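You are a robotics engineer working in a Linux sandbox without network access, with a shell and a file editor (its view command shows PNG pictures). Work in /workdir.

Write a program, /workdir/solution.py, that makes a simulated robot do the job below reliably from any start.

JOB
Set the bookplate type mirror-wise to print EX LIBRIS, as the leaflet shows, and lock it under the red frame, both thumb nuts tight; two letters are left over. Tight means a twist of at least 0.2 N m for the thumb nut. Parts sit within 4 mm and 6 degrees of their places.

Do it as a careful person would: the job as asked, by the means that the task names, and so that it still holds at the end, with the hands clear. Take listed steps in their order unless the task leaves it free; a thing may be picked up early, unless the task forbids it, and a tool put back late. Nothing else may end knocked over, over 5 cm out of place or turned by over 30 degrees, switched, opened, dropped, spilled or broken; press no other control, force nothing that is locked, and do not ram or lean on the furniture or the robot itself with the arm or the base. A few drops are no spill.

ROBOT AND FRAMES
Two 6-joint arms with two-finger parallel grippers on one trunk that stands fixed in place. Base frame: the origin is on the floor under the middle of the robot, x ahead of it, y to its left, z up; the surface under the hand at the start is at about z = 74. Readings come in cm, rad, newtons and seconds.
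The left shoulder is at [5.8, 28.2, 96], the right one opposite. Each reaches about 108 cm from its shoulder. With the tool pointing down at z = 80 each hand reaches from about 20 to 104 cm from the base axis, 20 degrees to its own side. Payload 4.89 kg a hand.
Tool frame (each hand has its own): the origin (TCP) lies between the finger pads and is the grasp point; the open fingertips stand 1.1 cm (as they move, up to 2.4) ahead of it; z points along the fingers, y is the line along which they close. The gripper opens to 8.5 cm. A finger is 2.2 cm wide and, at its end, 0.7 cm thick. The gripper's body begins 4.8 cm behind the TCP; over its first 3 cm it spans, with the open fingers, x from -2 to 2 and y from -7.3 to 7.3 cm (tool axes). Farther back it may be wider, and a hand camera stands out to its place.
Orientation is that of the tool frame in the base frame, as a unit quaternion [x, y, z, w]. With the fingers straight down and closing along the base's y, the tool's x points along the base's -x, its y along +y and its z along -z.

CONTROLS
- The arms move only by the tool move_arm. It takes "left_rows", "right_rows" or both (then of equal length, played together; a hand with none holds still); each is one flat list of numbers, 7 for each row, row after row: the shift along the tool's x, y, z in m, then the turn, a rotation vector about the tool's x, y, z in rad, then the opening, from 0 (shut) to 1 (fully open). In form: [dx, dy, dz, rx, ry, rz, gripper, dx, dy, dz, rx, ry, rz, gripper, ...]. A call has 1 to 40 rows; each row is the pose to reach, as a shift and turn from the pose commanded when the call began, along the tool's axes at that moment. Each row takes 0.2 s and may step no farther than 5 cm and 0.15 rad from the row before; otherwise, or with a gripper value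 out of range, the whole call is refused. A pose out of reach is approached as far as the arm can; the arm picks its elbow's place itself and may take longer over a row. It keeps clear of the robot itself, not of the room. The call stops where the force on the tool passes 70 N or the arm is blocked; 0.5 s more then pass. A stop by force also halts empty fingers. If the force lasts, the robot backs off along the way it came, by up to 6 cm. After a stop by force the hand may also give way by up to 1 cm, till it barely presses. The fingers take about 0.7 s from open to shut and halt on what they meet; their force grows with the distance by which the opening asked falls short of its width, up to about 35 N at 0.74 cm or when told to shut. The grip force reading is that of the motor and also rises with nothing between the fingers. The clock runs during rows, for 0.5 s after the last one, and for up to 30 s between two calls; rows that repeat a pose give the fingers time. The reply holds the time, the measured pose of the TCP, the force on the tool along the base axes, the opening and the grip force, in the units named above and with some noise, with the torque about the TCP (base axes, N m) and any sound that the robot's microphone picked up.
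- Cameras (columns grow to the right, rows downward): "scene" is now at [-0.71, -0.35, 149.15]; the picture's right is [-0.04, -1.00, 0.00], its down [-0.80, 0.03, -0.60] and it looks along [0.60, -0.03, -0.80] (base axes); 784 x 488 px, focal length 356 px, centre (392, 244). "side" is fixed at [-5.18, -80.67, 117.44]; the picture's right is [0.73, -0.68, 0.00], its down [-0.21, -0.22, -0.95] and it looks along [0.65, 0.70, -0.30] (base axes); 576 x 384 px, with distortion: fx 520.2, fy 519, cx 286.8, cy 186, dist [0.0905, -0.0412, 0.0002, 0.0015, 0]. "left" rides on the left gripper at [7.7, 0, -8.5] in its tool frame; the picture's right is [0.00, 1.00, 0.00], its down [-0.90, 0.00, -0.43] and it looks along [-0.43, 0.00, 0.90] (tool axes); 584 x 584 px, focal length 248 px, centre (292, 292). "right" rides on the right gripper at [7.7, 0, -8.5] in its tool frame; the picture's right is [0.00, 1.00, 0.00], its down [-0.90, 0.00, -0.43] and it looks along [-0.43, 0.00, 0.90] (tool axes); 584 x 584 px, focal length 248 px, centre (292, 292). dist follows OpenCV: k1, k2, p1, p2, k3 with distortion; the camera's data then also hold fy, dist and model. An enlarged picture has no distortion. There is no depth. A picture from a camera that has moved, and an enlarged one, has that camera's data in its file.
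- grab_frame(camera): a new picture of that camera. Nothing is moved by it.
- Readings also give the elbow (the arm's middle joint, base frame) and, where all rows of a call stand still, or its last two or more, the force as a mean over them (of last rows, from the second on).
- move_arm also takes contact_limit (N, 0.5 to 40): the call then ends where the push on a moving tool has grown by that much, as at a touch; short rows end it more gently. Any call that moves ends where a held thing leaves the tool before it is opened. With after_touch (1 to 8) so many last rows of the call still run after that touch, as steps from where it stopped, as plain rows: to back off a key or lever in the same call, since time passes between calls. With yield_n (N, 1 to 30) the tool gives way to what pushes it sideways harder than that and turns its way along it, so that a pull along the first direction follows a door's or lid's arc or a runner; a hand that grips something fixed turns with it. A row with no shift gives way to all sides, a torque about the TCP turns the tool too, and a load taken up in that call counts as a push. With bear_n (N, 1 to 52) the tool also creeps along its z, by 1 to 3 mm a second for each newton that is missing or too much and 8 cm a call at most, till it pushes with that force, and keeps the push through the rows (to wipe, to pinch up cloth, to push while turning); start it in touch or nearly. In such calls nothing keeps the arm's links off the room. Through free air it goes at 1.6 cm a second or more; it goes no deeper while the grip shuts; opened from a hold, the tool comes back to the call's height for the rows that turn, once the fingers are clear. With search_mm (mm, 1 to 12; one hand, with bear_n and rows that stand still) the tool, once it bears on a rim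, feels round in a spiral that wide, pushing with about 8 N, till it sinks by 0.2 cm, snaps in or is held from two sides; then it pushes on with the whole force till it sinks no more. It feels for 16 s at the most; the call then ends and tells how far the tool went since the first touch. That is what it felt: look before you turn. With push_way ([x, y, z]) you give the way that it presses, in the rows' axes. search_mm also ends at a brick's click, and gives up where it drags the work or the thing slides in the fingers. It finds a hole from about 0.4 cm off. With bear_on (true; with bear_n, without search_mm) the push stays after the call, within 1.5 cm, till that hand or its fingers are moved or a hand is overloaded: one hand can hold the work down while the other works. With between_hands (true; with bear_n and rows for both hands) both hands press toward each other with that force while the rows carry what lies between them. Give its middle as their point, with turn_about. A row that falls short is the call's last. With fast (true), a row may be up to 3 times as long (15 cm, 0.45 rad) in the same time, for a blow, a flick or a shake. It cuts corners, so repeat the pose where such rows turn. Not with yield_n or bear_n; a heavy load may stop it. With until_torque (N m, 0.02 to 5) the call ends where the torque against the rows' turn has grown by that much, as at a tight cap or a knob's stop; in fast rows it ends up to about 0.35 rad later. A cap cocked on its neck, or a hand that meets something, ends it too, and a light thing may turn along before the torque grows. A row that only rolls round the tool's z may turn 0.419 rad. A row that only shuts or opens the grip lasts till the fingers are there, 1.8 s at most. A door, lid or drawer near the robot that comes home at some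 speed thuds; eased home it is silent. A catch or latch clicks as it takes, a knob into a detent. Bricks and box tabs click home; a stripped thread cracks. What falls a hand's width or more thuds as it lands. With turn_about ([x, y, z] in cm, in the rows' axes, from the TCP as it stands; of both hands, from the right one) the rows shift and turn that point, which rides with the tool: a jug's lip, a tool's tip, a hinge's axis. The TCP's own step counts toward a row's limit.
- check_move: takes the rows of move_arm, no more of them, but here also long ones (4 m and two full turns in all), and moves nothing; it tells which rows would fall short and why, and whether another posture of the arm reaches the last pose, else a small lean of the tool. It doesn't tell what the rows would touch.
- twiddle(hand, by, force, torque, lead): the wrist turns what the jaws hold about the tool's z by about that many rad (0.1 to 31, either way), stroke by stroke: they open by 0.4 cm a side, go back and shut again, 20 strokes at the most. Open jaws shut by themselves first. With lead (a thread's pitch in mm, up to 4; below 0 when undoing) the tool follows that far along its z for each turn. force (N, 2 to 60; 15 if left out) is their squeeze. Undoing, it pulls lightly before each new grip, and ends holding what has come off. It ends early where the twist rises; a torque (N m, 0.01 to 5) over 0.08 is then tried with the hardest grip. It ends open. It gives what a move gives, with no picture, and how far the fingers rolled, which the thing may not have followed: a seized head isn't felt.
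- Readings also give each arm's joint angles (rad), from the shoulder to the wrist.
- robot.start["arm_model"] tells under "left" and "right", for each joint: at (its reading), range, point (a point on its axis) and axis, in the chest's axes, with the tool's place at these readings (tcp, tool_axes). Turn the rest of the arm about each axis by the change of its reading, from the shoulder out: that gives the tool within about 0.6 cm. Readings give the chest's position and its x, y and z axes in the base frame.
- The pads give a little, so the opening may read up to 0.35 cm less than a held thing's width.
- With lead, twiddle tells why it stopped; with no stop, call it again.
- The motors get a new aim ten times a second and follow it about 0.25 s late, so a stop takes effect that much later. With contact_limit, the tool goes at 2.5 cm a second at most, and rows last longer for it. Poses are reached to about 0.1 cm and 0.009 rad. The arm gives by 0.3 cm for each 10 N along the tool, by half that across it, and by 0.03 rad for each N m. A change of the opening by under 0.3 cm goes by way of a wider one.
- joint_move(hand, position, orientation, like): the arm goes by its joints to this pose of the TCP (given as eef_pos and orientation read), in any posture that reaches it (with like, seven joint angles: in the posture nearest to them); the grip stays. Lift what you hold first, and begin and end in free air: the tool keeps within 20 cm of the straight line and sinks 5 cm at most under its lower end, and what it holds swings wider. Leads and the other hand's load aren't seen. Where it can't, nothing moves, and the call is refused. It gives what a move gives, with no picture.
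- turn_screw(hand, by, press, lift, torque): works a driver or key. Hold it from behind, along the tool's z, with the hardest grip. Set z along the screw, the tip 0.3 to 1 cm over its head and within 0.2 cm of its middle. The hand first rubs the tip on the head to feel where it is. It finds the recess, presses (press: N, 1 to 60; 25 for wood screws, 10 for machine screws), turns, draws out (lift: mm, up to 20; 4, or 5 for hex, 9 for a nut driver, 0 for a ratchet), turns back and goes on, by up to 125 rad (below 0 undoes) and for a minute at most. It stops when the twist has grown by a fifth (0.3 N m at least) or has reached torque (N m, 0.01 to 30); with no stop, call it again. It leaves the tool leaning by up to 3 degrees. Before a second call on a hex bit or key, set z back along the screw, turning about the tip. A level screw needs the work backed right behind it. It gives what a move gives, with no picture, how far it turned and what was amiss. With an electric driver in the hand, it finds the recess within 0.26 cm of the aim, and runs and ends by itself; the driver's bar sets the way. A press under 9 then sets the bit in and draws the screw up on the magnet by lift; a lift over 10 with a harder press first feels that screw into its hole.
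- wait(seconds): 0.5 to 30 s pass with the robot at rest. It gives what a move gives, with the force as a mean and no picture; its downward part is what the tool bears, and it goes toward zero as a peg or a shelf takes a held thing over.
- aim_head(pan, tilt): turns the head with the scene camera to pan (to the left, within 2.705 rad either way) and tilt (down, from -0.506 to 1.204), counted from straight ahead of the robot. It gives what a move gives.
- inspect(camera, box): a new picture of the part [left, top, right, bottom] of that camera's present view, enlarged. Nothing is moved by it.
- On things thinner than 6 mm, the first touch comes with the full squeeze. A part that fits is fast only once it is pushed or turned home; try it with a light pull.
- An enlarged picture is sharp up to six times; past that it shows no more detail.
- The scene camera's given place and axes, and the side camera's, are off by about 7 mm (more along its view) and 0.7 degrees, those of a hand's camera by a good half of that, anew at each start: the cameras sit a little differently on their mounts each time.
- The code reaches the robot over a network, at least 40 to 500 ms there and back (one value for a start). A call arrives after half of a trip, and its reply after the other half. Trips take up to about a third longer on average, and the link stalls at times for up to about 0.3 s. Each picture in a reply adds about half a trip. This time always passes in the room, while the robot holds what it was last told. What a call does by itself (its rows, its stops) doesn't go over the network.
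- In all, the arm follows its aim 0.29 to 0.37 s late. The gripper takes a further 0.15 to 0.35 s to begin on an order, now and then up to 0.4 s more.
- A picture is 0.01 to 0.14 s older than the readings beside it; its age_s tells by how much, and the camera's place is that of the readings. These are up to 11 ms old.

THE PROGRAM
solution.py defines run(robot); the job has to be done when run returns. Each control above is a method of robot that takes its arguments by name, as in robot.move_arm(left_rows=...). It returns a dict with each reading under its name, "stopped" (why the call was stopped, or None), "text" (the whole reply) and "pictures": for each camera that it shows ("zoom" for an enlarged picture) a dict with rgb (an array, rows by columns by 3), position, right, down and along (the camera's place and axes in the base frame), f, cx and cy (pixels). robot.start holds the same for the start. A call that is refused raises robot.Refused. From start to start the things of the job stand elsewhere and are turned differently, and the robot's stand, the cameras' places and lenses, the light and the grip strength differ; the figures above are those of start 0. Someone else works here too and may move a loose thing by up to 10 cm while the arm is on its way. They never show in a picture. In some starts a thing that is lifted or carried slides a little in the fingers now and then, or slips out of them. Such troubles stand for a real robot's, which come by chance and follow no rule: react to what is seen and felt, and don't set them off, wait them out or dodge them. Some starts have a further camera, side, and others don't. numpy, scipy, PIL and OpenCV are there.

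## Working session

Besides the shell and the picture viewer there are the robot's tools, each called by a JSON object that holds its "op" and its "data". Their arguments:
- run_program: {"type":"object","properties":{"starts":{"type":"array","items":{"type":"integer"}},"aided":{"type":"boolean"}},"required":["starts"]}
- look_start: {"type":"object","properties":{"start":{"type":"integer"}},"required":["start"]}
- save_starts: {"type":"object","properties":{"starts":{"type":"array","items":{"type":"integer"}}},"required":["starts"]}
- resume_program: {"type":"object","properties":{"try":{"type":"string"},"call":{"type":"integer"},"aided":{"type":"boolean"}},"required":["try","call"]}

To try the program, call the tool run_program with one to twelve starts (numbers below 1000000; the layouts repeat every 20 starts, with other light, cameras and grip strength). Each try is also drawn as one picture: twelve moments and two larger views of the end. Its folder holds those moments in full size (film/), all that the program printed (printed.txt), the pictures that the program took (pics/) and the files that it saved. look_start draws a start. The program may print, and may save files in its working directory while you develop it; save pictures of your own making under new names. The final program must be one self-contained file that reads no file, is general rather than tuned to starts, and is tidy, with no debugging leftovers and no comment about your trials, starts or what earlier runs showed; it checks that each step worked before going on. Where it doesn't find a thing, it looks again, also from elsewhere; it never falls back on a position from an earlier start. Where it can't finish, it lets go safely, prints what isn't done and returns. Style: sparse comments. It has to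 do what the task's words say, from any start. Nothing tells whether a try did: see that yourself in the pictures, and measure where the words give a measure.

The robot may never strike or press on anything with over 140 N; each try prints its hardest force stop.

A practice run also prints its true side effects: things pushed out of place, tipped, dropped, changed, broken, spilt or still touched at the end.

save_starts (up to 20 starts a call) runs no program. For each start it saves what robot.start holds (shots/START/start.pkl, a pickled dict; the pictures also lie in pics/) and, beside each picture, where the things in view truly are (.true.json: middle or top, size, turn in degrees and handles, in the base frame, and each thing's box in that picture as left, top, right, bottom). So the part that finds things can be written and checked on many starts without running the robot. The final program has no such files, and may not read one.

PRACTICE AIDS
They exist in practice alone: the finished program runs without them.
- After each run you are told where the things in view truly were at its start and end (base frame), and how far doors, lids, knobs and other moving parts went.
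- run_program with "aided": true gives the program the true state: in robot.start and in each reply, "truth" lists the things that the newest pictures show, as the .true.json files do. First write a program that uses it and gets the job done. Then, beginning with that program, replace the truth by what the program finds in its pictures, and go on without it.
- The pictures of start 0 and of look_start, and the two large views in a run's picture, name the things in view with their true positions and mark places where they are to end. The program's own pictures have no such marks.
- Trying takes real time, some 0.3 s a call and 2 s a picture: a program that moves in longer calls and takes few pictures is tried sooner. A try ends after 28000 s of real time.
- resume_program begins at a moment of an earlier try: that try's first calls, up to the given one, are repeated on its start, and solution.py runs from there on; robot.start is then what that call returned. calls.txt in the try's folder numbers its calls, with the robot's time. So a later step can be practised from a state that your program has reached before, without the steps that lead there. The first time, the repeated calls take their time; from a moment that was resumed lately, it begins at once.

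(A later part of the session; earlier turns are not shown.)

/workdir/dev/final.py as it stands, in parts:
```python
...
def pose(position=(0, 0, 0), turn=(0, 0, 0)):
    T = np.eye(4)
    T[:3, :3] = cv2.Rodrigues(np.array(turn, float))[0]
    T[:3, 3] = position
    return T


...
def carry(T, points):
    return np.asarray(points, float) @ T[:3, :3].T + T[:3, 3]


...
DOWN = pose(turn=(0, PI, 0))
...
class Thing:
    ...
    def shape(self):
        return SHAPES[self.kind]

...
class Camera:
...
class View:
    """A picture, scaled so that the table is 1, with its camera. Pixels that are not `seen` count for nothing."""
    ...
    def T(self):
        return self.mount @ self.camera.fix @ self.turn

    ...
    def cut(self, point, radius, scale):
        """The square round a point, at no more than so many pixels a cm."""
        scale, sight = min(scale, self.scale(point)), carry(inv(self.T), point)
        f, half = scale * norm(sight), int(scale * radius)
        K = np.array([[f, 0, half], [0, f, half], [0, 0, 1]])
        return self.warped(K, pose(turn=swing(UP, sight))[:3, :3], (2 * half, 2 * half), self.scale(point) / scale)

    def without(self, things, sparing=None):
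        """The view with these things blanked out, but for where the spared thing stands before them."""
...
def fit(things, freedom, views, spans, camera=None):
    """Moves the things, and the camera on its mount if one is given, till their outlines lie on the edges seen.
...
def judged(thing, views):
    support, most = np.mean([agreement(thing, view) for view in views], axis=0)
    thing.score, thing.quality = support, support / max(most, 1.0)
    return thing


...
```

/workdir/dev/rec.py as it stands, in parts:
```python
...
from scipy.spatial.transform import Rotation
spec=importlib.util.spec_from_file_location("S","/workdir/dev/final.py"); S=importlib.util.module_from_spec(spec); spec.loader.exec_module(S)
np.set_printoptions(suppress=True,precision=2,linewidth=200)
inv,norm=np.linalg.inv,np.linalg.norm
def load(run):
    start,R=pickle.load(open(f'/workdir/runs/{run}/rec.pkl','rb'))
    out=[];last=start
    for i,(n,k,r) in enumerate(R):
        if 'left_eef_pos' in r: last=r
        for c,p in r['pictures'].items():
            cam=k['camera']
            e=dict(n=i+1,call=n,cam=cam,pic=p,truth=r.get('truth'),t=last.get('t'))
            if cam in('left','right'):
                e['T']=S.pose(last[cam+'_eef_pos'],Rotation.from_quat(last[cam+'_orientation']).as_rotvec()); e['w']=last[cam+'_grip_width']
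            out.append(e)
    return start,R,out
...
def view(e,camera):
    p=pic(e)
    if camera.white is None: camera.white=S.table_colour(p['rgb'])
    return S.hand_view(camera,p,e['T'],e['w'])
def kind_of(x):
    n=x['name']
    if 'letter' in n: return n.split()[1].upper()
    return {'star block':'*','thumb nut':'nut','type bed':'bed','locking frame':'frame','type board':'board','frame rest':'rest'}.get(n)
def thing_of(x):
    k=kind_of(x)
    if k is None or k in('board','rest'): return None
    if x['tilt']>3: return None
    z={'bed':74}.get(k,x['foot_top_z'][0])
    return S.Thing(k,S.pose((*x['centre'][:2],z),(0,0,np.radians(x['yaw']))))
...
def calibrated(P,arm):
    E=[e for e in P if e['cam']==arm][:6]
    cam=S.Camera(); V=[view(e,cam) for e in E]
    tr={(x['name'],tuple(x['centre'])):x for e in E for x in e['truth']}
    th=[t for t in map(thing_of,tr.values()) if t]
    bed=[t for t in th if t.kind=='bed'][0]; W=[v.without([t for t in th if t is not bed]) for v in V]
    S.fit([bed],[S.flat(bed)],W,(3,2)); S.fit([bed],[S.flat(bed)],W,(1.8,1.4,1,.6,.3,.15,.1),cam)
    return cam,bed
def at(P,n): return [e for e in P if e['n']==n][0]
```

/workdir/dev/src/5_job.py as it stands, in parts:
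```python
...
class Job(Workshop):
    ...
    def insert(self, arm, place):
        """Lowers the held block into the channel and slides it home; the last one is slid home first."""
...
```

```bash
cd /workdir; grep -hE "twiddle|nuts" runs/010*/dev.txt | cut -c1-130 | head -50; grep -h "check_line" runs/010*/dev.txt | grep -oE "[EXLIBRS*][+-][0-9.+-]*\|[0-9.]*" | awk -F'|' '{k=substr($1,1,1); if(!(k in m)||$2<m[k])m[k]=$2; n[k]++} END{for(k in m)print k,m[k],n[k]}'; grep -h -B3 -A2 "move_arm None\|search" runs/010*/dev.txt | cut -c1-330 | head -60
```

```text
 750    twiddle None 18.5 [[76.77, -11.19, 80.55]] 2.562 
 818    twiddle None 15.708 [[76.83, -11.17, 80.57]] 2.552 
 858    twiddle the twist at the wrist rose to the torque asked for 3.526 [[76.82, -11.17, 80.93]] 0.258 
 861  nuts {9.9: np.float64(3.846072494614006)}
 967    twiddle None 18.326 [[67.86, 6.53, 80.71]] 2.639 
1035    twiddle None 15.708 [[67.85, 6.48, 80.76]] 2.63 
1076    twiddle the twist at the wrist rose to the torque asked for 4.206 [[67.85, 6.49, 80.77]] -0.241 
1079  nuts {9.9: np.float64(3.846072494614006), -9.9: np.float64(3.7494423482083192)}
 927    twiddle None 18.5 [[60.23, -18.65, 80.56]] 2.651 
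 997    twiddle None 15.708 [[60.19, -18.63, 80.69]] 2.649 
1040    twiddle the twist at the wrist rose to the torque asked for 4.119 [[60.19, -18.58, 80.91]] -0.396 
1043  nuts {9.9: np.float64(3.7460721801811587)}
1216    twiddle None 18.151 [[64.38, 0.76, 80.66]] 2.574 
1287    twiddle None 15.708 [[64.32, 0.75, 80.85]] 2.585 
1330    twiddle the twist at the wrist rose to the torque asked for 4.119 [[64.35, 0.74, 80.92]] -0.138 
1333  nuts {9.9: np.float64(3.7460721801811587), -9.9: np.float64(3.850857419737835)}
1116    twiddle None 18.151 [[58.86, -11.22, 80.67]] 2.681 
1187    twiddle None 15.708 [[58.89, -11.17, 80.66]] 2.672 
1230    twiddle the twist at the wrist rose to the torque asked for 4.398 [[58.81, -11.2, 80.83]] 0.271 
1233  nuts {9.9: np.float64(3.8695362126522213)}
1351    twiddle None 18.326 [[57.64, 8.58, 80.75]] 2.627 
1421    twiddle None 15.708 [[57.65, 8.51, 80.84]] 2.618 
1464    twiddle the twist at the wrist rose to the torque asked for 4.154 [[57.62, 8.58, 80.82]] -0.283 
1466  nuts {9.9: np.float64(3.8695362126522213), -9.9: np.float64(3.6984310525259474)}
 937    twiddle None 18.151 [[53.89, -15.01, 80.75]] 2.7 
1007    twiddle None 15.708 [[53.87, -14.97, 80.88]] 2.702 
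1050    twiddle the twist at the wrist rose to the torque asked for 4.206 [[53.82, -14.99, 80.86]] -0.047 
1053  nuts {9.9: np.float64(3.8316047936136215)}
1183    twiddle None 18.326 [[53.76, 4.83, 80.73]] 2.669 
1254    twiddle None 15.708 [[53.78, 4.87, 80.68]] 2.679 
1296    twiddle the twist at the wrist rose to the torque asked for 4.206 [[53.77, 4.84, 80.87]] -0.29 
1298  nuts {9.9: np.float64(3.8316047936136215), -9.9: np.float64(3.886818698797768)}
 884    twiddle None 18.5 [[53.72, -19.98, 80.63]] 2.552 
 949    twiddle None 15.708 [[53.64, -20.04, 80.83]] 2.564 
 990    twiddle the twist at the wrist rose to the torque asked for 4.189 [[53.62, -19.95, 80.9]] -0.314 
 992  nuts {9.9: np.float64(3.8887097418971592)}
1104    twiddle None 18.326 [[65.31, -3.99, 80.76]] 2.595 
1170    twiddle None 15.708 [[65.31, -3.97, 80.66]] 2.587 
1211    twiddle the twist at the wrist rose to the torque asked for 4.206 [[65.3, -3.93, 80.95]] -0.274 
1213  nuts {9.9: np.float64(3.8887097418971592), -9.9: np.float64(3.9918262838809966)}
 991    twiddle None 18.5 [[59.73, -25.25, 80.66]] 2.55 
1056    twiddle None 15.882 [[59.73, -25.25, 80.7]] 2.707 
1093    twiddle the twist at the wrist rose to the torque asked for 3.875 [[59.68, -25.22, 80.91]] 0.607 
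1096  nuts {9.9: np.float64(4.069494812189404)}
1219    twiddle None 18.326 [[63.92, -5.83, 80.62]] 2.676 
1290    twiddle None 15.708 [[64.0, -5.9, 80.69]] 2.674 
1333    twiddle the twist at the wrist rose to the torque asked for 4.206 [[63.96, -5.9, 80.87]] -0.229 
1335  nuts {9.9: np.float64(4.069494812189404), -9.9: np.float64(3.833351839863269)}
 978    twiddle None 18.151 [[56.67, -1.62, 80.69]] 2.618 
1046    twiddle None 15.708 [[56.71, -1.6, 80.67]] 2.615 
B 0.50 48
* 0.82 73
R 0.60 36
E 0.50 76
S 0.73 12
I 0.63 84
X 0.75 79
L 0.67 72
```

```bash
cd /workdir; export OMP_NUM_THREADS=1 OPENBLAS_NUM_THREADS=1; grep -l "29.01" runs/010*/dev.txt; sed -n '/ 45[0-9]  > set_block/,/ 640 /p' $(grep -l "29.01" runs/010*/dev.txt) | grep -vE "align|> pick" | cut -c1-150 | head -60; sed -n '/ 410   feel12/,+12p' runs/010_start44/dev.txt | cut -c1-150;  grep -c "hold.*true i bloc.*tilt90" runs/0[01]*/dev.txt | grep -v ":0"
cat > /tmp/t5.py <<'E'
import sys; sys.path.insert(0,'/workdir/dev')
from rec import *
import os,re
D=[]
for run in sorted(os.listdir('runs')):
    if run<'009': continue
    start,R,P=load(run); cams={a:calibrated(P,a)[0] for a in('left','right')}
    for l in open(f'runs/{run}/dev.txt'):
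        m=re.match(r' *\d+   hold #(\d+)',l)
        if not m: continue
        n=int(m.group(1)); e=at(P,n); arm=e['cam']
        x=min(e['truth'],key=lambda x:norm(np.array(x['centre'])-S.carry(e['T'],(0,0,2))))
        pe=[p for p in P if p['n']<n and p['cam']==arm and p['w']>e['w']+.5][-1]
        i=next(i for i in range(pe['n'],n) if R[i][0]=='move_arm' and R[i][1][arm+'_rows'][-1]==0)
        r=R[i][2]; Tg=S.pose(r[arm+'_eef_pos'],Rotation.from_quat(r[arm+'_orientation']).as_rotvec())
        x0=min(pe['truth'],key=lambda x:norm(np.array(x['centre'])-S.carry(Tg,(0,0,2)))); t0=thing_of(x0)
        if t0 is None or t0.kind!=kind_of(x): continue
        H=inv(Tg)@t0.T; H[1,3]=0; y=np.arctan2(H[1,0],H[0,0]); 
        if t0.kind=='nut': H[:3,:3]=S.DOWN[:3,:3]
        else: H[:3,:3]=np.round(H[:3,:3])
        t=S.Thing(t0.kind,e['T']@H); v=view(e,cams[arm]).cut(t.centre,1.5*t.shape.radius,36)
        oth=[u for u in map(thing_of,[y for y in e['truth'] if y is not x]) if u and u.kind!='bed']
        v=v.without(oth,t)
        D.append((run,n,t0.kind,t.T,np.array(x['centre']),v.T,v.K,v.light,v.seen,e['T']))
pickle.dump(D,open('/tmp/holds.pkl','wb')); print(len(D))
E
python /tmp/t5.py
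```

```text
runs/010_start69/dev.txt
 410   feel12 short 0.59 [0.06 0.01 0.59] F [-0.7, -0.1, 1.4] stop
 414   rock [ 61.98 -10.86  78.68] [-1.3, 0.5, 4.4]
 417   feel5 short 0.76 [ 0.15  0.74 -0.  ] F [-1.1, 0.6, 2.4] stop
 421   feel7 short 0.32 [ 0.09  0.31 -0.  ] F [-1.3, 6.9, 5.9] 
 428   check_bed #197 bed[-0.01 -0.01  0.  ][ 0.   -0.   -0.02]|0.84
 428   check_line #198 E-0.03-0.00-0|0.73 X-0.03+0.02+0|0.89 *-0.04+0.02+0|0.94
 428  > set_block #198
 437   exam1 #201 0.94 L@[54.13 41.73 75.44] tilt0 yaw71.9 q0.94 | true l bloc err[ 0.03 -0.07  0.04] tilt0 yaw72.0
 437   > pick #201 l L@[54.13 41.73 75.44] tilt0 yaw71.9 q0.94  
 444    exam2 #205 0.93 L@[54.14 41.73 75.41] tilt0 yaw72.3 q0.93 | true l bloc err[ 0.04 -0.07  0.01] tilt0 yaw72.0
 448    feel6 short 0.03 [ 0.02 -0.27  0.02] F [-0.3, 0.3, -0.8] 
 454    align [ 0.03  0.04 -0.01] 0.17
 465   hold #214 [-0.   -0.02  0.04] [ 0.04 -0.74  0.02] w 2.59 q0.97 | true l bloc err[ 0.01 -0.03  0.01] tilt0 yaw-102.0
runs/008_start40/dev.txt:51
runs/009_start40/dev.txt:9
runs/009_start45/dev.txt:3
runs/009_start58/dev.txt:4
runs/010_start69/dev.txt:3
255
```

```bash
cd /workdir; export OMP_NUM_THREADS=1 OPENBLAS_NUM_THREADS=1; awk '$1>425 && $1<660' runs/010_start69/dev.txt | grep -vE "align|> pick" | cut -c1-170
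cat > /tmp/t6.py <<'E'
import sys; sys.path.insert(0,'/workdir/dev')
from rec import *
D=pickle.load(open('/tmp/holds.pkl','rb'))
V=[S.View(S.Camera(),d[5],d[6],d[7],d[8]) for d in D]
for sx,rot in ((.5,.3),(.06,.3),(.03,.3),(.015,.3),(.03,.03)):
    E={}
    for d,v in zip(D,V):
        t=S.Thing(d[2],d[3].copy()); S.fit([t],[np.array([sx,.05,.5,.006,rot,.006])],[v],(0.9,0.6,0.4,0.25,0.15,0.1))
        q=S.judged(t,[v]).quality; e=d[9][:3,:3].T@(t.centre-d[4]); E.setdefault(d[2] if len(d[2])>1 or d[2]=='*' else 'blk',[]).append((*e,q))
    for k,e in E.items():
        e=np.array(e); print(sx,rot,k,len(e),'mean',e[:,:3].mean(0),'sd',e[:,:3].std(0),'max',np.abs(e[:,:3]).max(0),'q',np.sort(e[:,3])[:3])
E
python /tmp/t6.py
```

```text
 426   exam1 #225 0.89 X@[84.38 35.48 75.29] tilt170 yaw-55.3 q0.89 | true i bloc err[-0.32 -0.12  0.69] tilt90 yaw34.0
 426  > set_block #225
 431   exam1 #227 -0.79 I@[76.42 22.5  76.24] tilt0 yaw99.1 q-0.79 | true i bloc err[ -8.28 -13.1    1.64] tilt90 yaw34.0
 431  TROUBLE a part is not where it was
 431   > survey #227
 442  found bed(59,-11,0|0.85) frame(73,-40,0|0.92) board(71,17,0|0.75) rest(70,-41,0|0.80) S(79,-8,0|0.85) nut(72,-15,0|0.86) nut(47,-29,0|0.82) P(79,43,90|0.95) I(84,35
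 442  > set_block #236
 456   exam1 #238 0.96 I@[84.74 35.58 74.6 ] tilt90 yaw115.8 q0.96 | true i bloc err[ 0.04 -0.02  0.  ] tilt90 yaw34.0
 463    exam2 #242 0.96 I@[84.74 35.57 74.64] tilt90 yaw97.5 q0.97 | true i bloc err[ 0.04 -0.03  0.04] tilt90 yaw34.0
 467    feel6 short -0.09 [-0.02  0.02 -0.08] F [-0.1, 1.0, -0.4] 
 473    > put_aside #248 l
 479     hold #251 [-0.22 -0.01 -0.11] [ 0.01  4.18 -0.01] w 2.62 q0.96 | true i bloc err[-0.04 -0.07  0.2 ] tilt91 yaw-128.0
 486     feel4 short -0.08 [ 0.05 -0.02 -0.08] F [0.5, -1.3, -0.5] 
 488     feel3 short 0.42 [ 0.03 -0.01  0.42] F [0.5, 0.5, 0.6] stop
 489     feel5 short 0.43 [0.03 0.05 0.43] F [0.7, 0.1, 0.6] stop
 491     feel7 short 0.43 [0.01 0.04 0.43] F [0.9, -0.2, 0.1] stop
 494  > set_block #259
 496   exam1 #261 0.94 I@[52.52  5.11 74.61] tilt89 yaw-71.5 q0.94 | true i bloc err[0.02 0.01 0.01] tilt90 yaw-23.0
 503    exam2 #265 0.92 R@[52.56  5.11 74.2 ] tilt88 yaw-13.2 q0.92 | true i bloc err[ 0.06  0.01 -0.4 ] tilt90 yaw-23.0
 512    feel6 short -0.01 [ 0.05  0.08 -0.  ] F [0.0, -0.3, 0.3] 
 517    > put_aside #272 l
 517     hold #273 [-0.62  0.    0.57] [ 0.06 29.01  0.03] w 2.58 q0.92 | true i bloc err[ 0.39 -0.14 -0.47] tilt90 yaw94.0
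 524     feel4 short -0.12 [-0.06  0.1  -0.11] F [0.5, -0.1, 0.5] 
 527     feel3 short 0.08 [ 0.15 -0.02  0.1 ] F [-0.5, -0.2, -0.5] stop
 529  > set_block #279
 532   exam1 #281 0.95 I@[51.86  5.31 74.58] tilt90 yaw-100.5 q0.95 | true i bloc err[ 0.06  0.01 -0.02] tilt90 yaw-22.0
 540    exam2 #285 0.93 X@[51.88  5.31 74.13] tilt89 yaw-27.0 q0.93 | true i bloc err[ 0.08  0.01 -0.47] tilt90 yaw-22.0
 549    feel6 short 0.01 [-0.01 -0.13  0.01] F [0.1, -0.9, -0.2] 
 555    > put_aside #293 l
 555     hold #294 [-0.48  0.05  0.66] [ 0.17 28.83 -0.11] w 2.62 q0.90 | true i bloc err[ 0.54 -0.17 -0.66] tilt90 yaw65.0
 562     feel4 short -0.05 [ 0.07 -0.05 -0.04] F [-0.5, -0.1, -0.3] 
 564     feel3 short -0.02 [-0.01  0.09 -0.01] F [-0.3, 1.2, 0.6] 
 567  > set_block #300
 570   exam1 #302 0.95 I@[51.53  5.4  74.58] tilt90 yaw-110.0 q0.95 | true i bloc err[ 0.03 -0.   -0.02] tilt90 yaw-22.0
 577    exam2 #306 0.91 X@[51.57  5.43 74.11] tilt89 yaw51.7 q0.91 | true i bloc err[ 0.07  0.03 -0.49] tilt90 yaw-22.0
 586    feel6 short 0.05 [ 0.01 -0.02  0.05] F [0.1, 0.8, -0.5] 
 592    > put_aside #314 l
 592     hold #315 [ 0.02  0.01 -0.16] [-0.27 -7.85 -0.01] w 2.64 q0.65 | true i bloc err[-0.09  0.07 -0.22] tilt90 yaw-68.0
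 595     feel4 short 0.18 [-0.09  0.06 -0.16] F [0.0, 0.4, -0.6] 
 597     feel3 short 0.02 [0.14 0.06 0.03] F [-0.5, -0.4, -0.8] 
 600  > set_block #319
 602   exam1 #321 0.96 *@[52.71  5.13 74.3 ] tilt89 yaw15.6 q0.96 | true i bloc err[ 0.01 -0.07 -0.3 ] tilt90 yaw-21.0
 608    exam2 #325 0.95 I@[52.68  5.14 74.59] tilt89 yaw-58.6 q0.97 | true i bloc err[-0.02 -0.06 -0.01] tilt90 yaw-21.0
 617    feel6 short -0.08 [ 0.03  0.08 -0.11] F [0.3, 0.3, 0.6] 
 619    > put_aside #330 l
 627     hold #334 [-0.07 -0.02  0.02] [ 0.03  0.8  -0.  ] w 2.59 q0.93 | true i bloc err[-0.08  0.04  0.12] tilt0 yaw-23.0
 630     feel4 short -0.00 [ 0.08  0.   -0.  ] F [0.0, -0.4, 0.4] 
 632     feel3 short 0.20 [-0.05  0.02  0.21] F [0.1, 0.4, 0.4] stop
 635  > set_block #338
 638   exam1 #340 0.92 I@[52.51  4.96 75.44] tilt0 yaw157.6 q0.92 | true i bloc err[ 0.01 -0.04  0.04] tilt0 yaw-23.0
 644    exam2 #344 0.91 I@[52.5   4.98 75.52] tilt0 yaw157.4 q0.91 | true i bloc err[-0.   -0.02  0.12] tilt0 yaw-23.0
 648    feel6 short 0.15 [-0.08 -0.05  0.15] F [0.1, 0.3, 0.3] 
 658   hold #352 [ 0.01 -0.01 -0.04] [0.09 0.28 0.01] w 2.58 q0.95 | true i bloc err[ 0.05 -0.04  0.01] tilt1 yaw54.0
 658   check_bed #353 bed[-0.   -0.02  0.  ][ 0.   -0.    0.03]|0.83
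0.5 0.3 blk 179 mean [-0.   -0.01 -0.03] sd [0.08 0.04 0.11] max [0.27 0.1  1.27] q [-0.1   0.7   0.77]
0.5 0.3 * 28 mean [ 0.07  0.   -0.1 ] sd [0.11 0.04 0.08] max [0.29 0.09 0.24] q [0.81 0.82 0.83]
0.5 0.3 frame 16 mean [-0.01 -0.03 -0.07] sd [0.04 0.05 0.03] max [0.09 0.1  0.12] q [0.82 0.87 0.87]
0.5 0.3 nut 32 mean [-0.02 -0.    0.02] sd [0.08 0.03 0.07] max [0.18 0.09 0.2 ] q [0.77 0.81 0.81]
0.06 0.3 blk 179 mean [ 0.   -0.01 -0.04] sd [0.05 0.04 0.11] max [0.32 0.1  1.29] q [-0.11  0.69  0.77]
0.06 0.3 * 28 mean [ 0.04  0.   -0.08] sd [0.04 0.04 0.05] max [0.13 0.09 0.15] q [0.81 0.81 0.83]
0.06 0.3 frame 16 mean [-0.01 -0.03 -0.07] sd [0.04 0.05 0.03] max [0.08 0.1  0.12] q [0.82 0.87 0.87]
0.06 0.3 nut 32 mean [-0.01 -0.    0.01] sd [0.04 0.03 0.06] max [0.11 0.09 0.12] q [0.77 0.8  0.81]
0.03 0.3 blk 179 mean [ 0.01 -0.01 -0.05] sd [0.05 0.04 0.11] max [0.32 0.1  1.3 ] q [-0.12  0.69  0.77]
0.03 0.3 * 28 mean [ 0.04  0.   -0.08] sd [0.04 0.04 0.06] max [0.13 0.09 0.15] q [0.81 0.81 0.83]
0.03 0.3 frame 16 mean [-0.01 -0.03 -0.07] sd [0.05 0.05 0.03] max [0.09 0.1  0.12] q [0.82 0.87 0.87]
0.03 0.3 nut 32 mean [-0.01 -0.    0.01] sd [0.04 0.03 0.06] max [0.12 0.09 0.13] q [0.77 0.8  0.81]
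0.015 0.3 blk 179 mean [ 0.01 -0.01 -0.05] sd [0.06 0.04 0.12] max [0.32 0.1  1.29] q [-0.11  0.69  0.77]
0.015 0.3 * 28 mean [ 0.04  0.   -0.08] sd [0.05 0.04 0.06] max [0.14 0.09 0.15] q [0.81 0.81 0.83]
0.015 0.3 frame 16 mean [-0.01 -0.03 -0.07] sd [0.05 0.05 0.03] max [0.12 0.1  0.12] q [0.82 0.87 0.87]
0.015 0.3 nut 32 mean [-0.01 -0.    0.01] sd [0.04 0.03 0.06] max [0.12 0.09 0.13] q [0.77 0.8  0.81]
0.03 0.03 blk 179 mean [ 0.01 -0.01 -0.04] sd [0.05 0.04 0.1 ] max [0.39 0.1  1.16] q [-0.11  0.68  0.77]
0.03 0.03 * 28 mean [ 0.03  0.   -0.06] sd [0.04 0.04 0.07] max [0.12 0.09 0.14] q [0.81 0.82 0.83]
0.03 0.03 frame 16 mean [-0.01 -0.03 -0.07] sd [0.05 0.05 0.03] max [0.09 0.1  0.13] q [0.82 0.87 0.87]
0.03 0.03 nut 32 mean [-0.01 -0.01  0.  ] sd [0.04 0.03 0.06] max [0.11 0.09 0.13] q [0.77 0.8  0.81]
```

```bash
cd /workdir; cat dev/build.sh; wc -l dev/src/*; cat dev/src/1_model.py
```

```text
#!/bin/sh
cd /workdir
cat dev/src/[1-5]_*.py > dev/final.py
if [ "$1" = final ]; then cp dev/final.py solution.py; else cat dev/final.py dev/src/9_dev.py > solution.py; fi
python -m pyflakes dev/final.py 2>/dev/null; python -m py_compile solution.py; wc -l dev/final.py
  244 dev/src/1_model.py
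  421 dev/src/2_vision.py
  182 dev/src/3_hand.py
  146 dev/src/4_plan.py
  574 dev/src/5_job.py
   91 dev/src/9_dev.py
 1658 total
"""Sets the bookplate type mirror-wise, lays the red frame over it and tightens both thumb nuts.

Lengths are in cm, angles in rad, poses are 4 x 4 matrices in the base frame. Things are found by
fitting drawn models of them to the pictures; each hand camera is first calibrated on the type bed.
"""
import collections
import contextlib
import copy
import functools
import itertools

import cv2
import numpy as np
from scipy.optimize import linear_sum_assignment
from scipy.spatial.transform import Rotation

inv, norm, PI = np.linalg.inv, np.linalg.norm, np.pi

TABLE = 74.0
LINE = "EX*LIBRIS"
SPARE = "FP"
WIDTH = {"E": 1.7, "X": 2.1, "*": 1.5, "L": 1.6, "I": 1.2, "B": 1.9, "R": 2.0, "S": 1.8, "F": 1.4, "P": 2.2}
SYMMETRIC = "X*IS"

# Measures of the bed: heights above the table, distances from its middle.
CHANNEL_FLOOR, BED_TOP, BOSS_TOP, FRAME_TOP, THREAD_START, STUD_TOP = 1.4, 2.1, 3.3, 3.9, 4.57, 5.1
CHANNEL_END, STUD = 7.56, 9.9
BATTEN_TOP = 2.0


class Trouble(Exception):
    """A step did not work; it may be tried again."""


# ---------------------------------------------------------------- geometry

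def pose(position=(0, 0, 0), turn=(0, 0, 0)):
    T = np.eye(4)
    T[:3, :3] = cv2.Rodrigues(np.array(turn, float))[0]
    T[:3, 3] = position
    return T


def spin(angle):
    return pose(turn=(0, 0, angle))


def shifted(T, offset):
    return pose(offset) @ T


def carry(T, points):
    return np.asarray(points, float) @ T[:3, :3].T + T[:3, 3]


def turn_of(T):
    return Rotation.from_matrix(T[:3, :3]).as_rotvec()


def heading(T):
    return np.arctan2(T[1, 0], T[0, 0])


def wrap(angle):
    return (angle + PI) % (2 * PI) - PI


def unit(vector):
    return vector / max(norm(vector), 1e-9)


def swing(a, b):
    """The shortest turn that takes direction a to direction b."""
    axis = np.cross(a, b)
    return unit(axis) * np.arctan2(norm(axis), np.dot(a, b))


def apart(A, B):
    """Distance and angle between two poses."""
    return norm(A[:3, 3] - B[:3, 3]), np.arccos(np.clip(((A[:3, :3] * B[:3, :3]).sum() - 1) / 2, -1, 1))


def blend(A, B, share):
    return shifted(A @ pose(turn=share * turn_of(inv(A) @ B)), share * (B[:3, 3] - A[:3, 3]))


def box(x0, x1, y0, y1, z0, z1):
    low, high = np.array([x0, y0, z0], float), np.array([x1, y1, z1], float)
    return pose((low + high) / 2), (high - low) / 2


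UP = np.array([0.0, 0.0, 1.0])
DOWN = pose(turn=(0, PI, 0))
ON_SIDE, ON_END = pose(turn=(0, PI / 2, 0)), pose(turn=(PI / 2, 0, 0))


# ---------------------------------------------------------------- models

WOOD, INK, BRASS, RED, BROWN, STEEL, PAPER, IGNORED = range(1, 9)


def rectangle(x, y):
    return np.array([(x, y), (-x, y), (-x, -y), (x, -y)], float)


def circle(radius, x=0.0, sides=14):
    a = np.arange(sides) * 2 * PI / sides
    return np.c_[x + radius * np.cos(a), radius * np.sin(a)]


def bowl(stem, left, top, bottom):
    a = np.linspace(0, PI, 9)
    arc = np.c_[0.1 + (left - 0.1) * np.sin(a), (top + bottom) / 2 + (top - bottom) / 2 * np.cos(a)]
    return [(stem, top), *arc, (stem, bottom)]


def glyph(letter):
    """The outline rings of a mirrored letter, from the middle lines of its strokes."""
    if letter == "*":
        half = np.array([(0.6, 0), (0.13, 0.16), (0, 0.88), (-0.13, 0.16)])
        return [np.r_[half, -half]]
    h, edge = 0.73, WIDTH[letter] / 2 - 0.2
    stem = [(edge - 0.15, 0.88), (edge - 0.15, -0.88)]
    curve = np.array([(-0.6, 0.43), (-0.35, 0.65), (0, h), (0.35, 0.65), (0.52, 0.5), (0.55, 0.35), (0.47, 0.19),
                      (0.28, 0.06)])
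    strokes = {
        "E": [stem, [(edge, h), (-edge, h)], [(edge, 0), (-0.45, 0)], [(edge, -h), (-edge, -h)]],
        "F": [stem, [(edge, h), (-edge, h)], [(edge, 0), (-0.36, 0)]],
        "L": [stem, [(edge, -h), (-edge, -h)]],
        "I": [[(0, h), (0, -h)], [(0.3, h), (-0.3, h)], [(0.3, -h), (-0.3, -h)]],
        "X": [[(0.73, 0.83), (-0.73, -0.83)], [(-0.73, 0.83), (0.73, -0.83)]],
        "B": [stem, bowl(edge, -0.61, h, 0), bowl(edge, -0.61, 0, -h)],
        "R": [stem, bowl(edge, -0.65, h, -0.03), [(0.07, -0.07), (-0.61, -0.79)]],
        "P": [stem, bowl(edge, -0.75, h, -0.12)],
        "S": [np.r_[curve, -curve[::-1]]],
    }[letter]
    canvas = np.zeros((177, 241), np.uint8)
    for stroke in strokes:
        points = np.array(stroke) * 100 + (120, 88)
            side = (b - a)[::-1] * (1, -1) * 15 / norm(b - a)
            cv2.fillConvexPoly(canvas, np.int32(np.round([a + side, b + side, b - side, a - side])), 1)
        for x, y in points[1:-1]:
            cv2.circle(canvas, (round(x), round(y)), 15, 1, -1)
    rings = cv2.findContours(canvas, cv2.RETR_LIST, cv2.CHAIN_APPROX_NONE)[0]
    return [(cv2.approxPolyDP(ring, 1.8, True)[::-1, 0] - (120, 88)) / 100 for ring in rings]


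class Shape:
    """Prisms stacked along z, each (rings, bottom, top, colour), with the solid to the left of each ring."""

    def __init__(self, prisms, boxes=None, spacing=0.2, rim=(13, 0.5), edgeless=IGNORED):
        self.prisms, self.rim = prisms, rim
        self.colours = [c for c in dict.fromkeys(p[3] for p in prisms) if c != IGNORED]
        self.corners = np.array([(x, y, z) for rings, z0, z1, _ in prisms for x, y in rings[0] for z in (z0, z1)])
        low, high = self.corners.min(0), self.corners.max(0)
        self.middle, self.radius = (low + high) / 2, norm(high - low) / 2
        self.boxes = boxes or [(pose(self.middle), (high - low) / 2)]
        edges = []
        for rings, z0, z1, colour in prisms:
            for ring in rings if colour != edgeless else []:
                sides = np.roll(ring, -1, 0) - ring
                out = np.c_[sides[:, 1], -sides[:, 0], 0 * sides[:, 0]] / norm(sides, axis=1)[:, None]
                for i, (corner, side) in enumerate(zip(ring, sides)):
                    for start, step, face in (((*corner, z0), (*side, 0), -UP), ((*corner, z1), (*side, 0), UP),
                                              ((*corner, z0), (0, 0, z1 - z0), out[i - 1])):
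                        count = int(norm(step) / spacing + 0.4)
                        edges += [(*(start + np.array(step) * (k + 0.5) / count), *(step / norm(step)), *out[i], *face,
                                   colour) for k in range(count)]
        self.points, self.tangents, self.face_a, self.face_b, colour = np.split(np.array(edges), [3, 6, 9, 12], 1)
        self.edge_colour = colour[:, 0].astype(int)


def block_shape(letter):
    """Rounded edges make a block look slightly smaller than it is."""
    w, e = WIDTH[letter] / 2, 0.025
    return Shape([([rectangle(w - e, 1.3 - e)], e, 1.9, WOOD), ([rectangle(w - e, 1.05 - e)], 1.9, 2.7, WOOD),
                  (glyph(letter), 2.7, 2.9, INK)], [box(-w, w, -1.3, 1.3, 0, 2.9)])


def face_shape(letter):
    """What shows of a block in the line."""
    return Shape([([rectangle(WIDTH[letter] / 2, 1.0)], 2.69, 2.7, WOOD), (glyph(letter), 2.7, 2.9, INK)],
                 spacing=0.12, rim=(1, 0), edgeless=WOOD)


LEAN = pose(turn=(PI / 2 - 0.47, 0, 0))
FRAME_RINGS = [rectangle(11.4, 2.5), rectangle(7.65, 1.1)[::-1], circle(0.37, STUD)[::-1], circle(0.37, -STUD)[::-1]]
BED_PRISMS = [([rectangle(11.6, 3.5)], 0.28, BED_TOP, STEEL), ([rectangle(9, 1)], 0, 0.28, IGNORED),
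              ([rectangle(CHANNEL_END, 1.5)], BED_TOP, BED_TOP + 0.01, IGNORED),
              *(([circle(0.95, x)], BED_TOP, BOSS_TOP, IGNORED) for x in (STUD, -STUD)),
              *(([circle(0.4, x)], BOSS_TOP, STUD_TOP, IGNORED) for x in (STUD, -STUD))]
BED_BOXES = [box(-11.6, 11.6, -3.5, 3.5, 0, BED_TOP),
             *(box(x - r, x + r, -r, r, 0, top) for x in (STUD, -STUD) for r, top in ((0.9, BOSS_TOP), (0.3, STUD_TOP)))]

# The forme is the bed with the frame on it.
SHAPES = {letter: block_shape(letter) for letter in WIDTH}
SHAPES.update(
    {"face " + letter: face_shape(letter) for letter in LINE},
    nut=Shape([([circle(0.8)], 0, 0.5, BRASS), ([circle(1.39)], 0.5, 1.5, BRASS),
               ([circle(0.33)], -0.01, 0, INK), ([circle(0.33)], 1.5, 1.51, INK)], spacing=0.15),
    frame=Shape([(FRAME_RINGS, 0, FRAME_TOP - BOSS_TOP, RED)], spacing=0.3),
    bed=Shape(BED_PRISMS, BED_BOXES, spacing=0.35, rim=(31, 1.0)),
    forme=Shape(BED_PRISMS + [(FRAME_RINGS, BOSS_TOP, FRAME_TOP, RED), ([rectangle(7.6, 1.1)], FRAME_TOP, 4.3, IGNORED)],
                BED_BOXES + [box(-11.4, 11.4, -2.5, 2.5, BOSS_TOP, FRAME_TOP)], spacing=0.3, rim=(31, 1.0)),
    board=Shape([([rectangle(14, 6.5)], 0, 0.8, BROWN)],
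                [box(-14, 14, -6.5, 6.5, 0, 0.8)]
                + [box(-13, 13, y - 0.2, y + 0.2, 0, 1.1) for y in (-5.25, -1.75, 1.75, 5.25)], spacing=0.4),
    rest=Shape([([rectangle(12, 7)], 0, 0.8, BROWN)],
               [box(-12, 12, -7, 7, 0, 0.8)] + [box(x - 0.5, x + 0.5, -0.8, 6.8, 0, BATTEN_TOP) for x in (-4.7, 4.7)],
               spacing=0.4),
    leaflet=Shape([([rectangle(21, 14.85) + (0, 14.85)], -0.3, 0, PAPER)], [box(-21, 21, 0, 29.7, -12, 0)], spacing=0.6),
)


class Thing:
    def __init__(self, kind, T):
        self.kind, self.T = kind, T
        self.score, self.quality, self.scores = 0.0, 0.0, {}

    @property
    def shape(self):
        return SHAPES[self.kind]

    @property
    def centre(self):
        return carry(self.T, self.shape.middle)

    @property
    def bottom(self):
        return carry(self.T, self.shape.corners)[:, 2].min()

    @property
    def tilt(self):
        return np.arccos(np.clip(self.T[2, 2], -1, 1))


def resting(kind, turn, place, level):
    """A thing turned by the given pose, with its middle over the place and its lowest point on the level."""
    thing = Thing(kind, turn.copy())
    thing.T[:3, 3] += np.r_[place[:2] - thing.centre[:2], level - thing.bottom]
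    return thing
```

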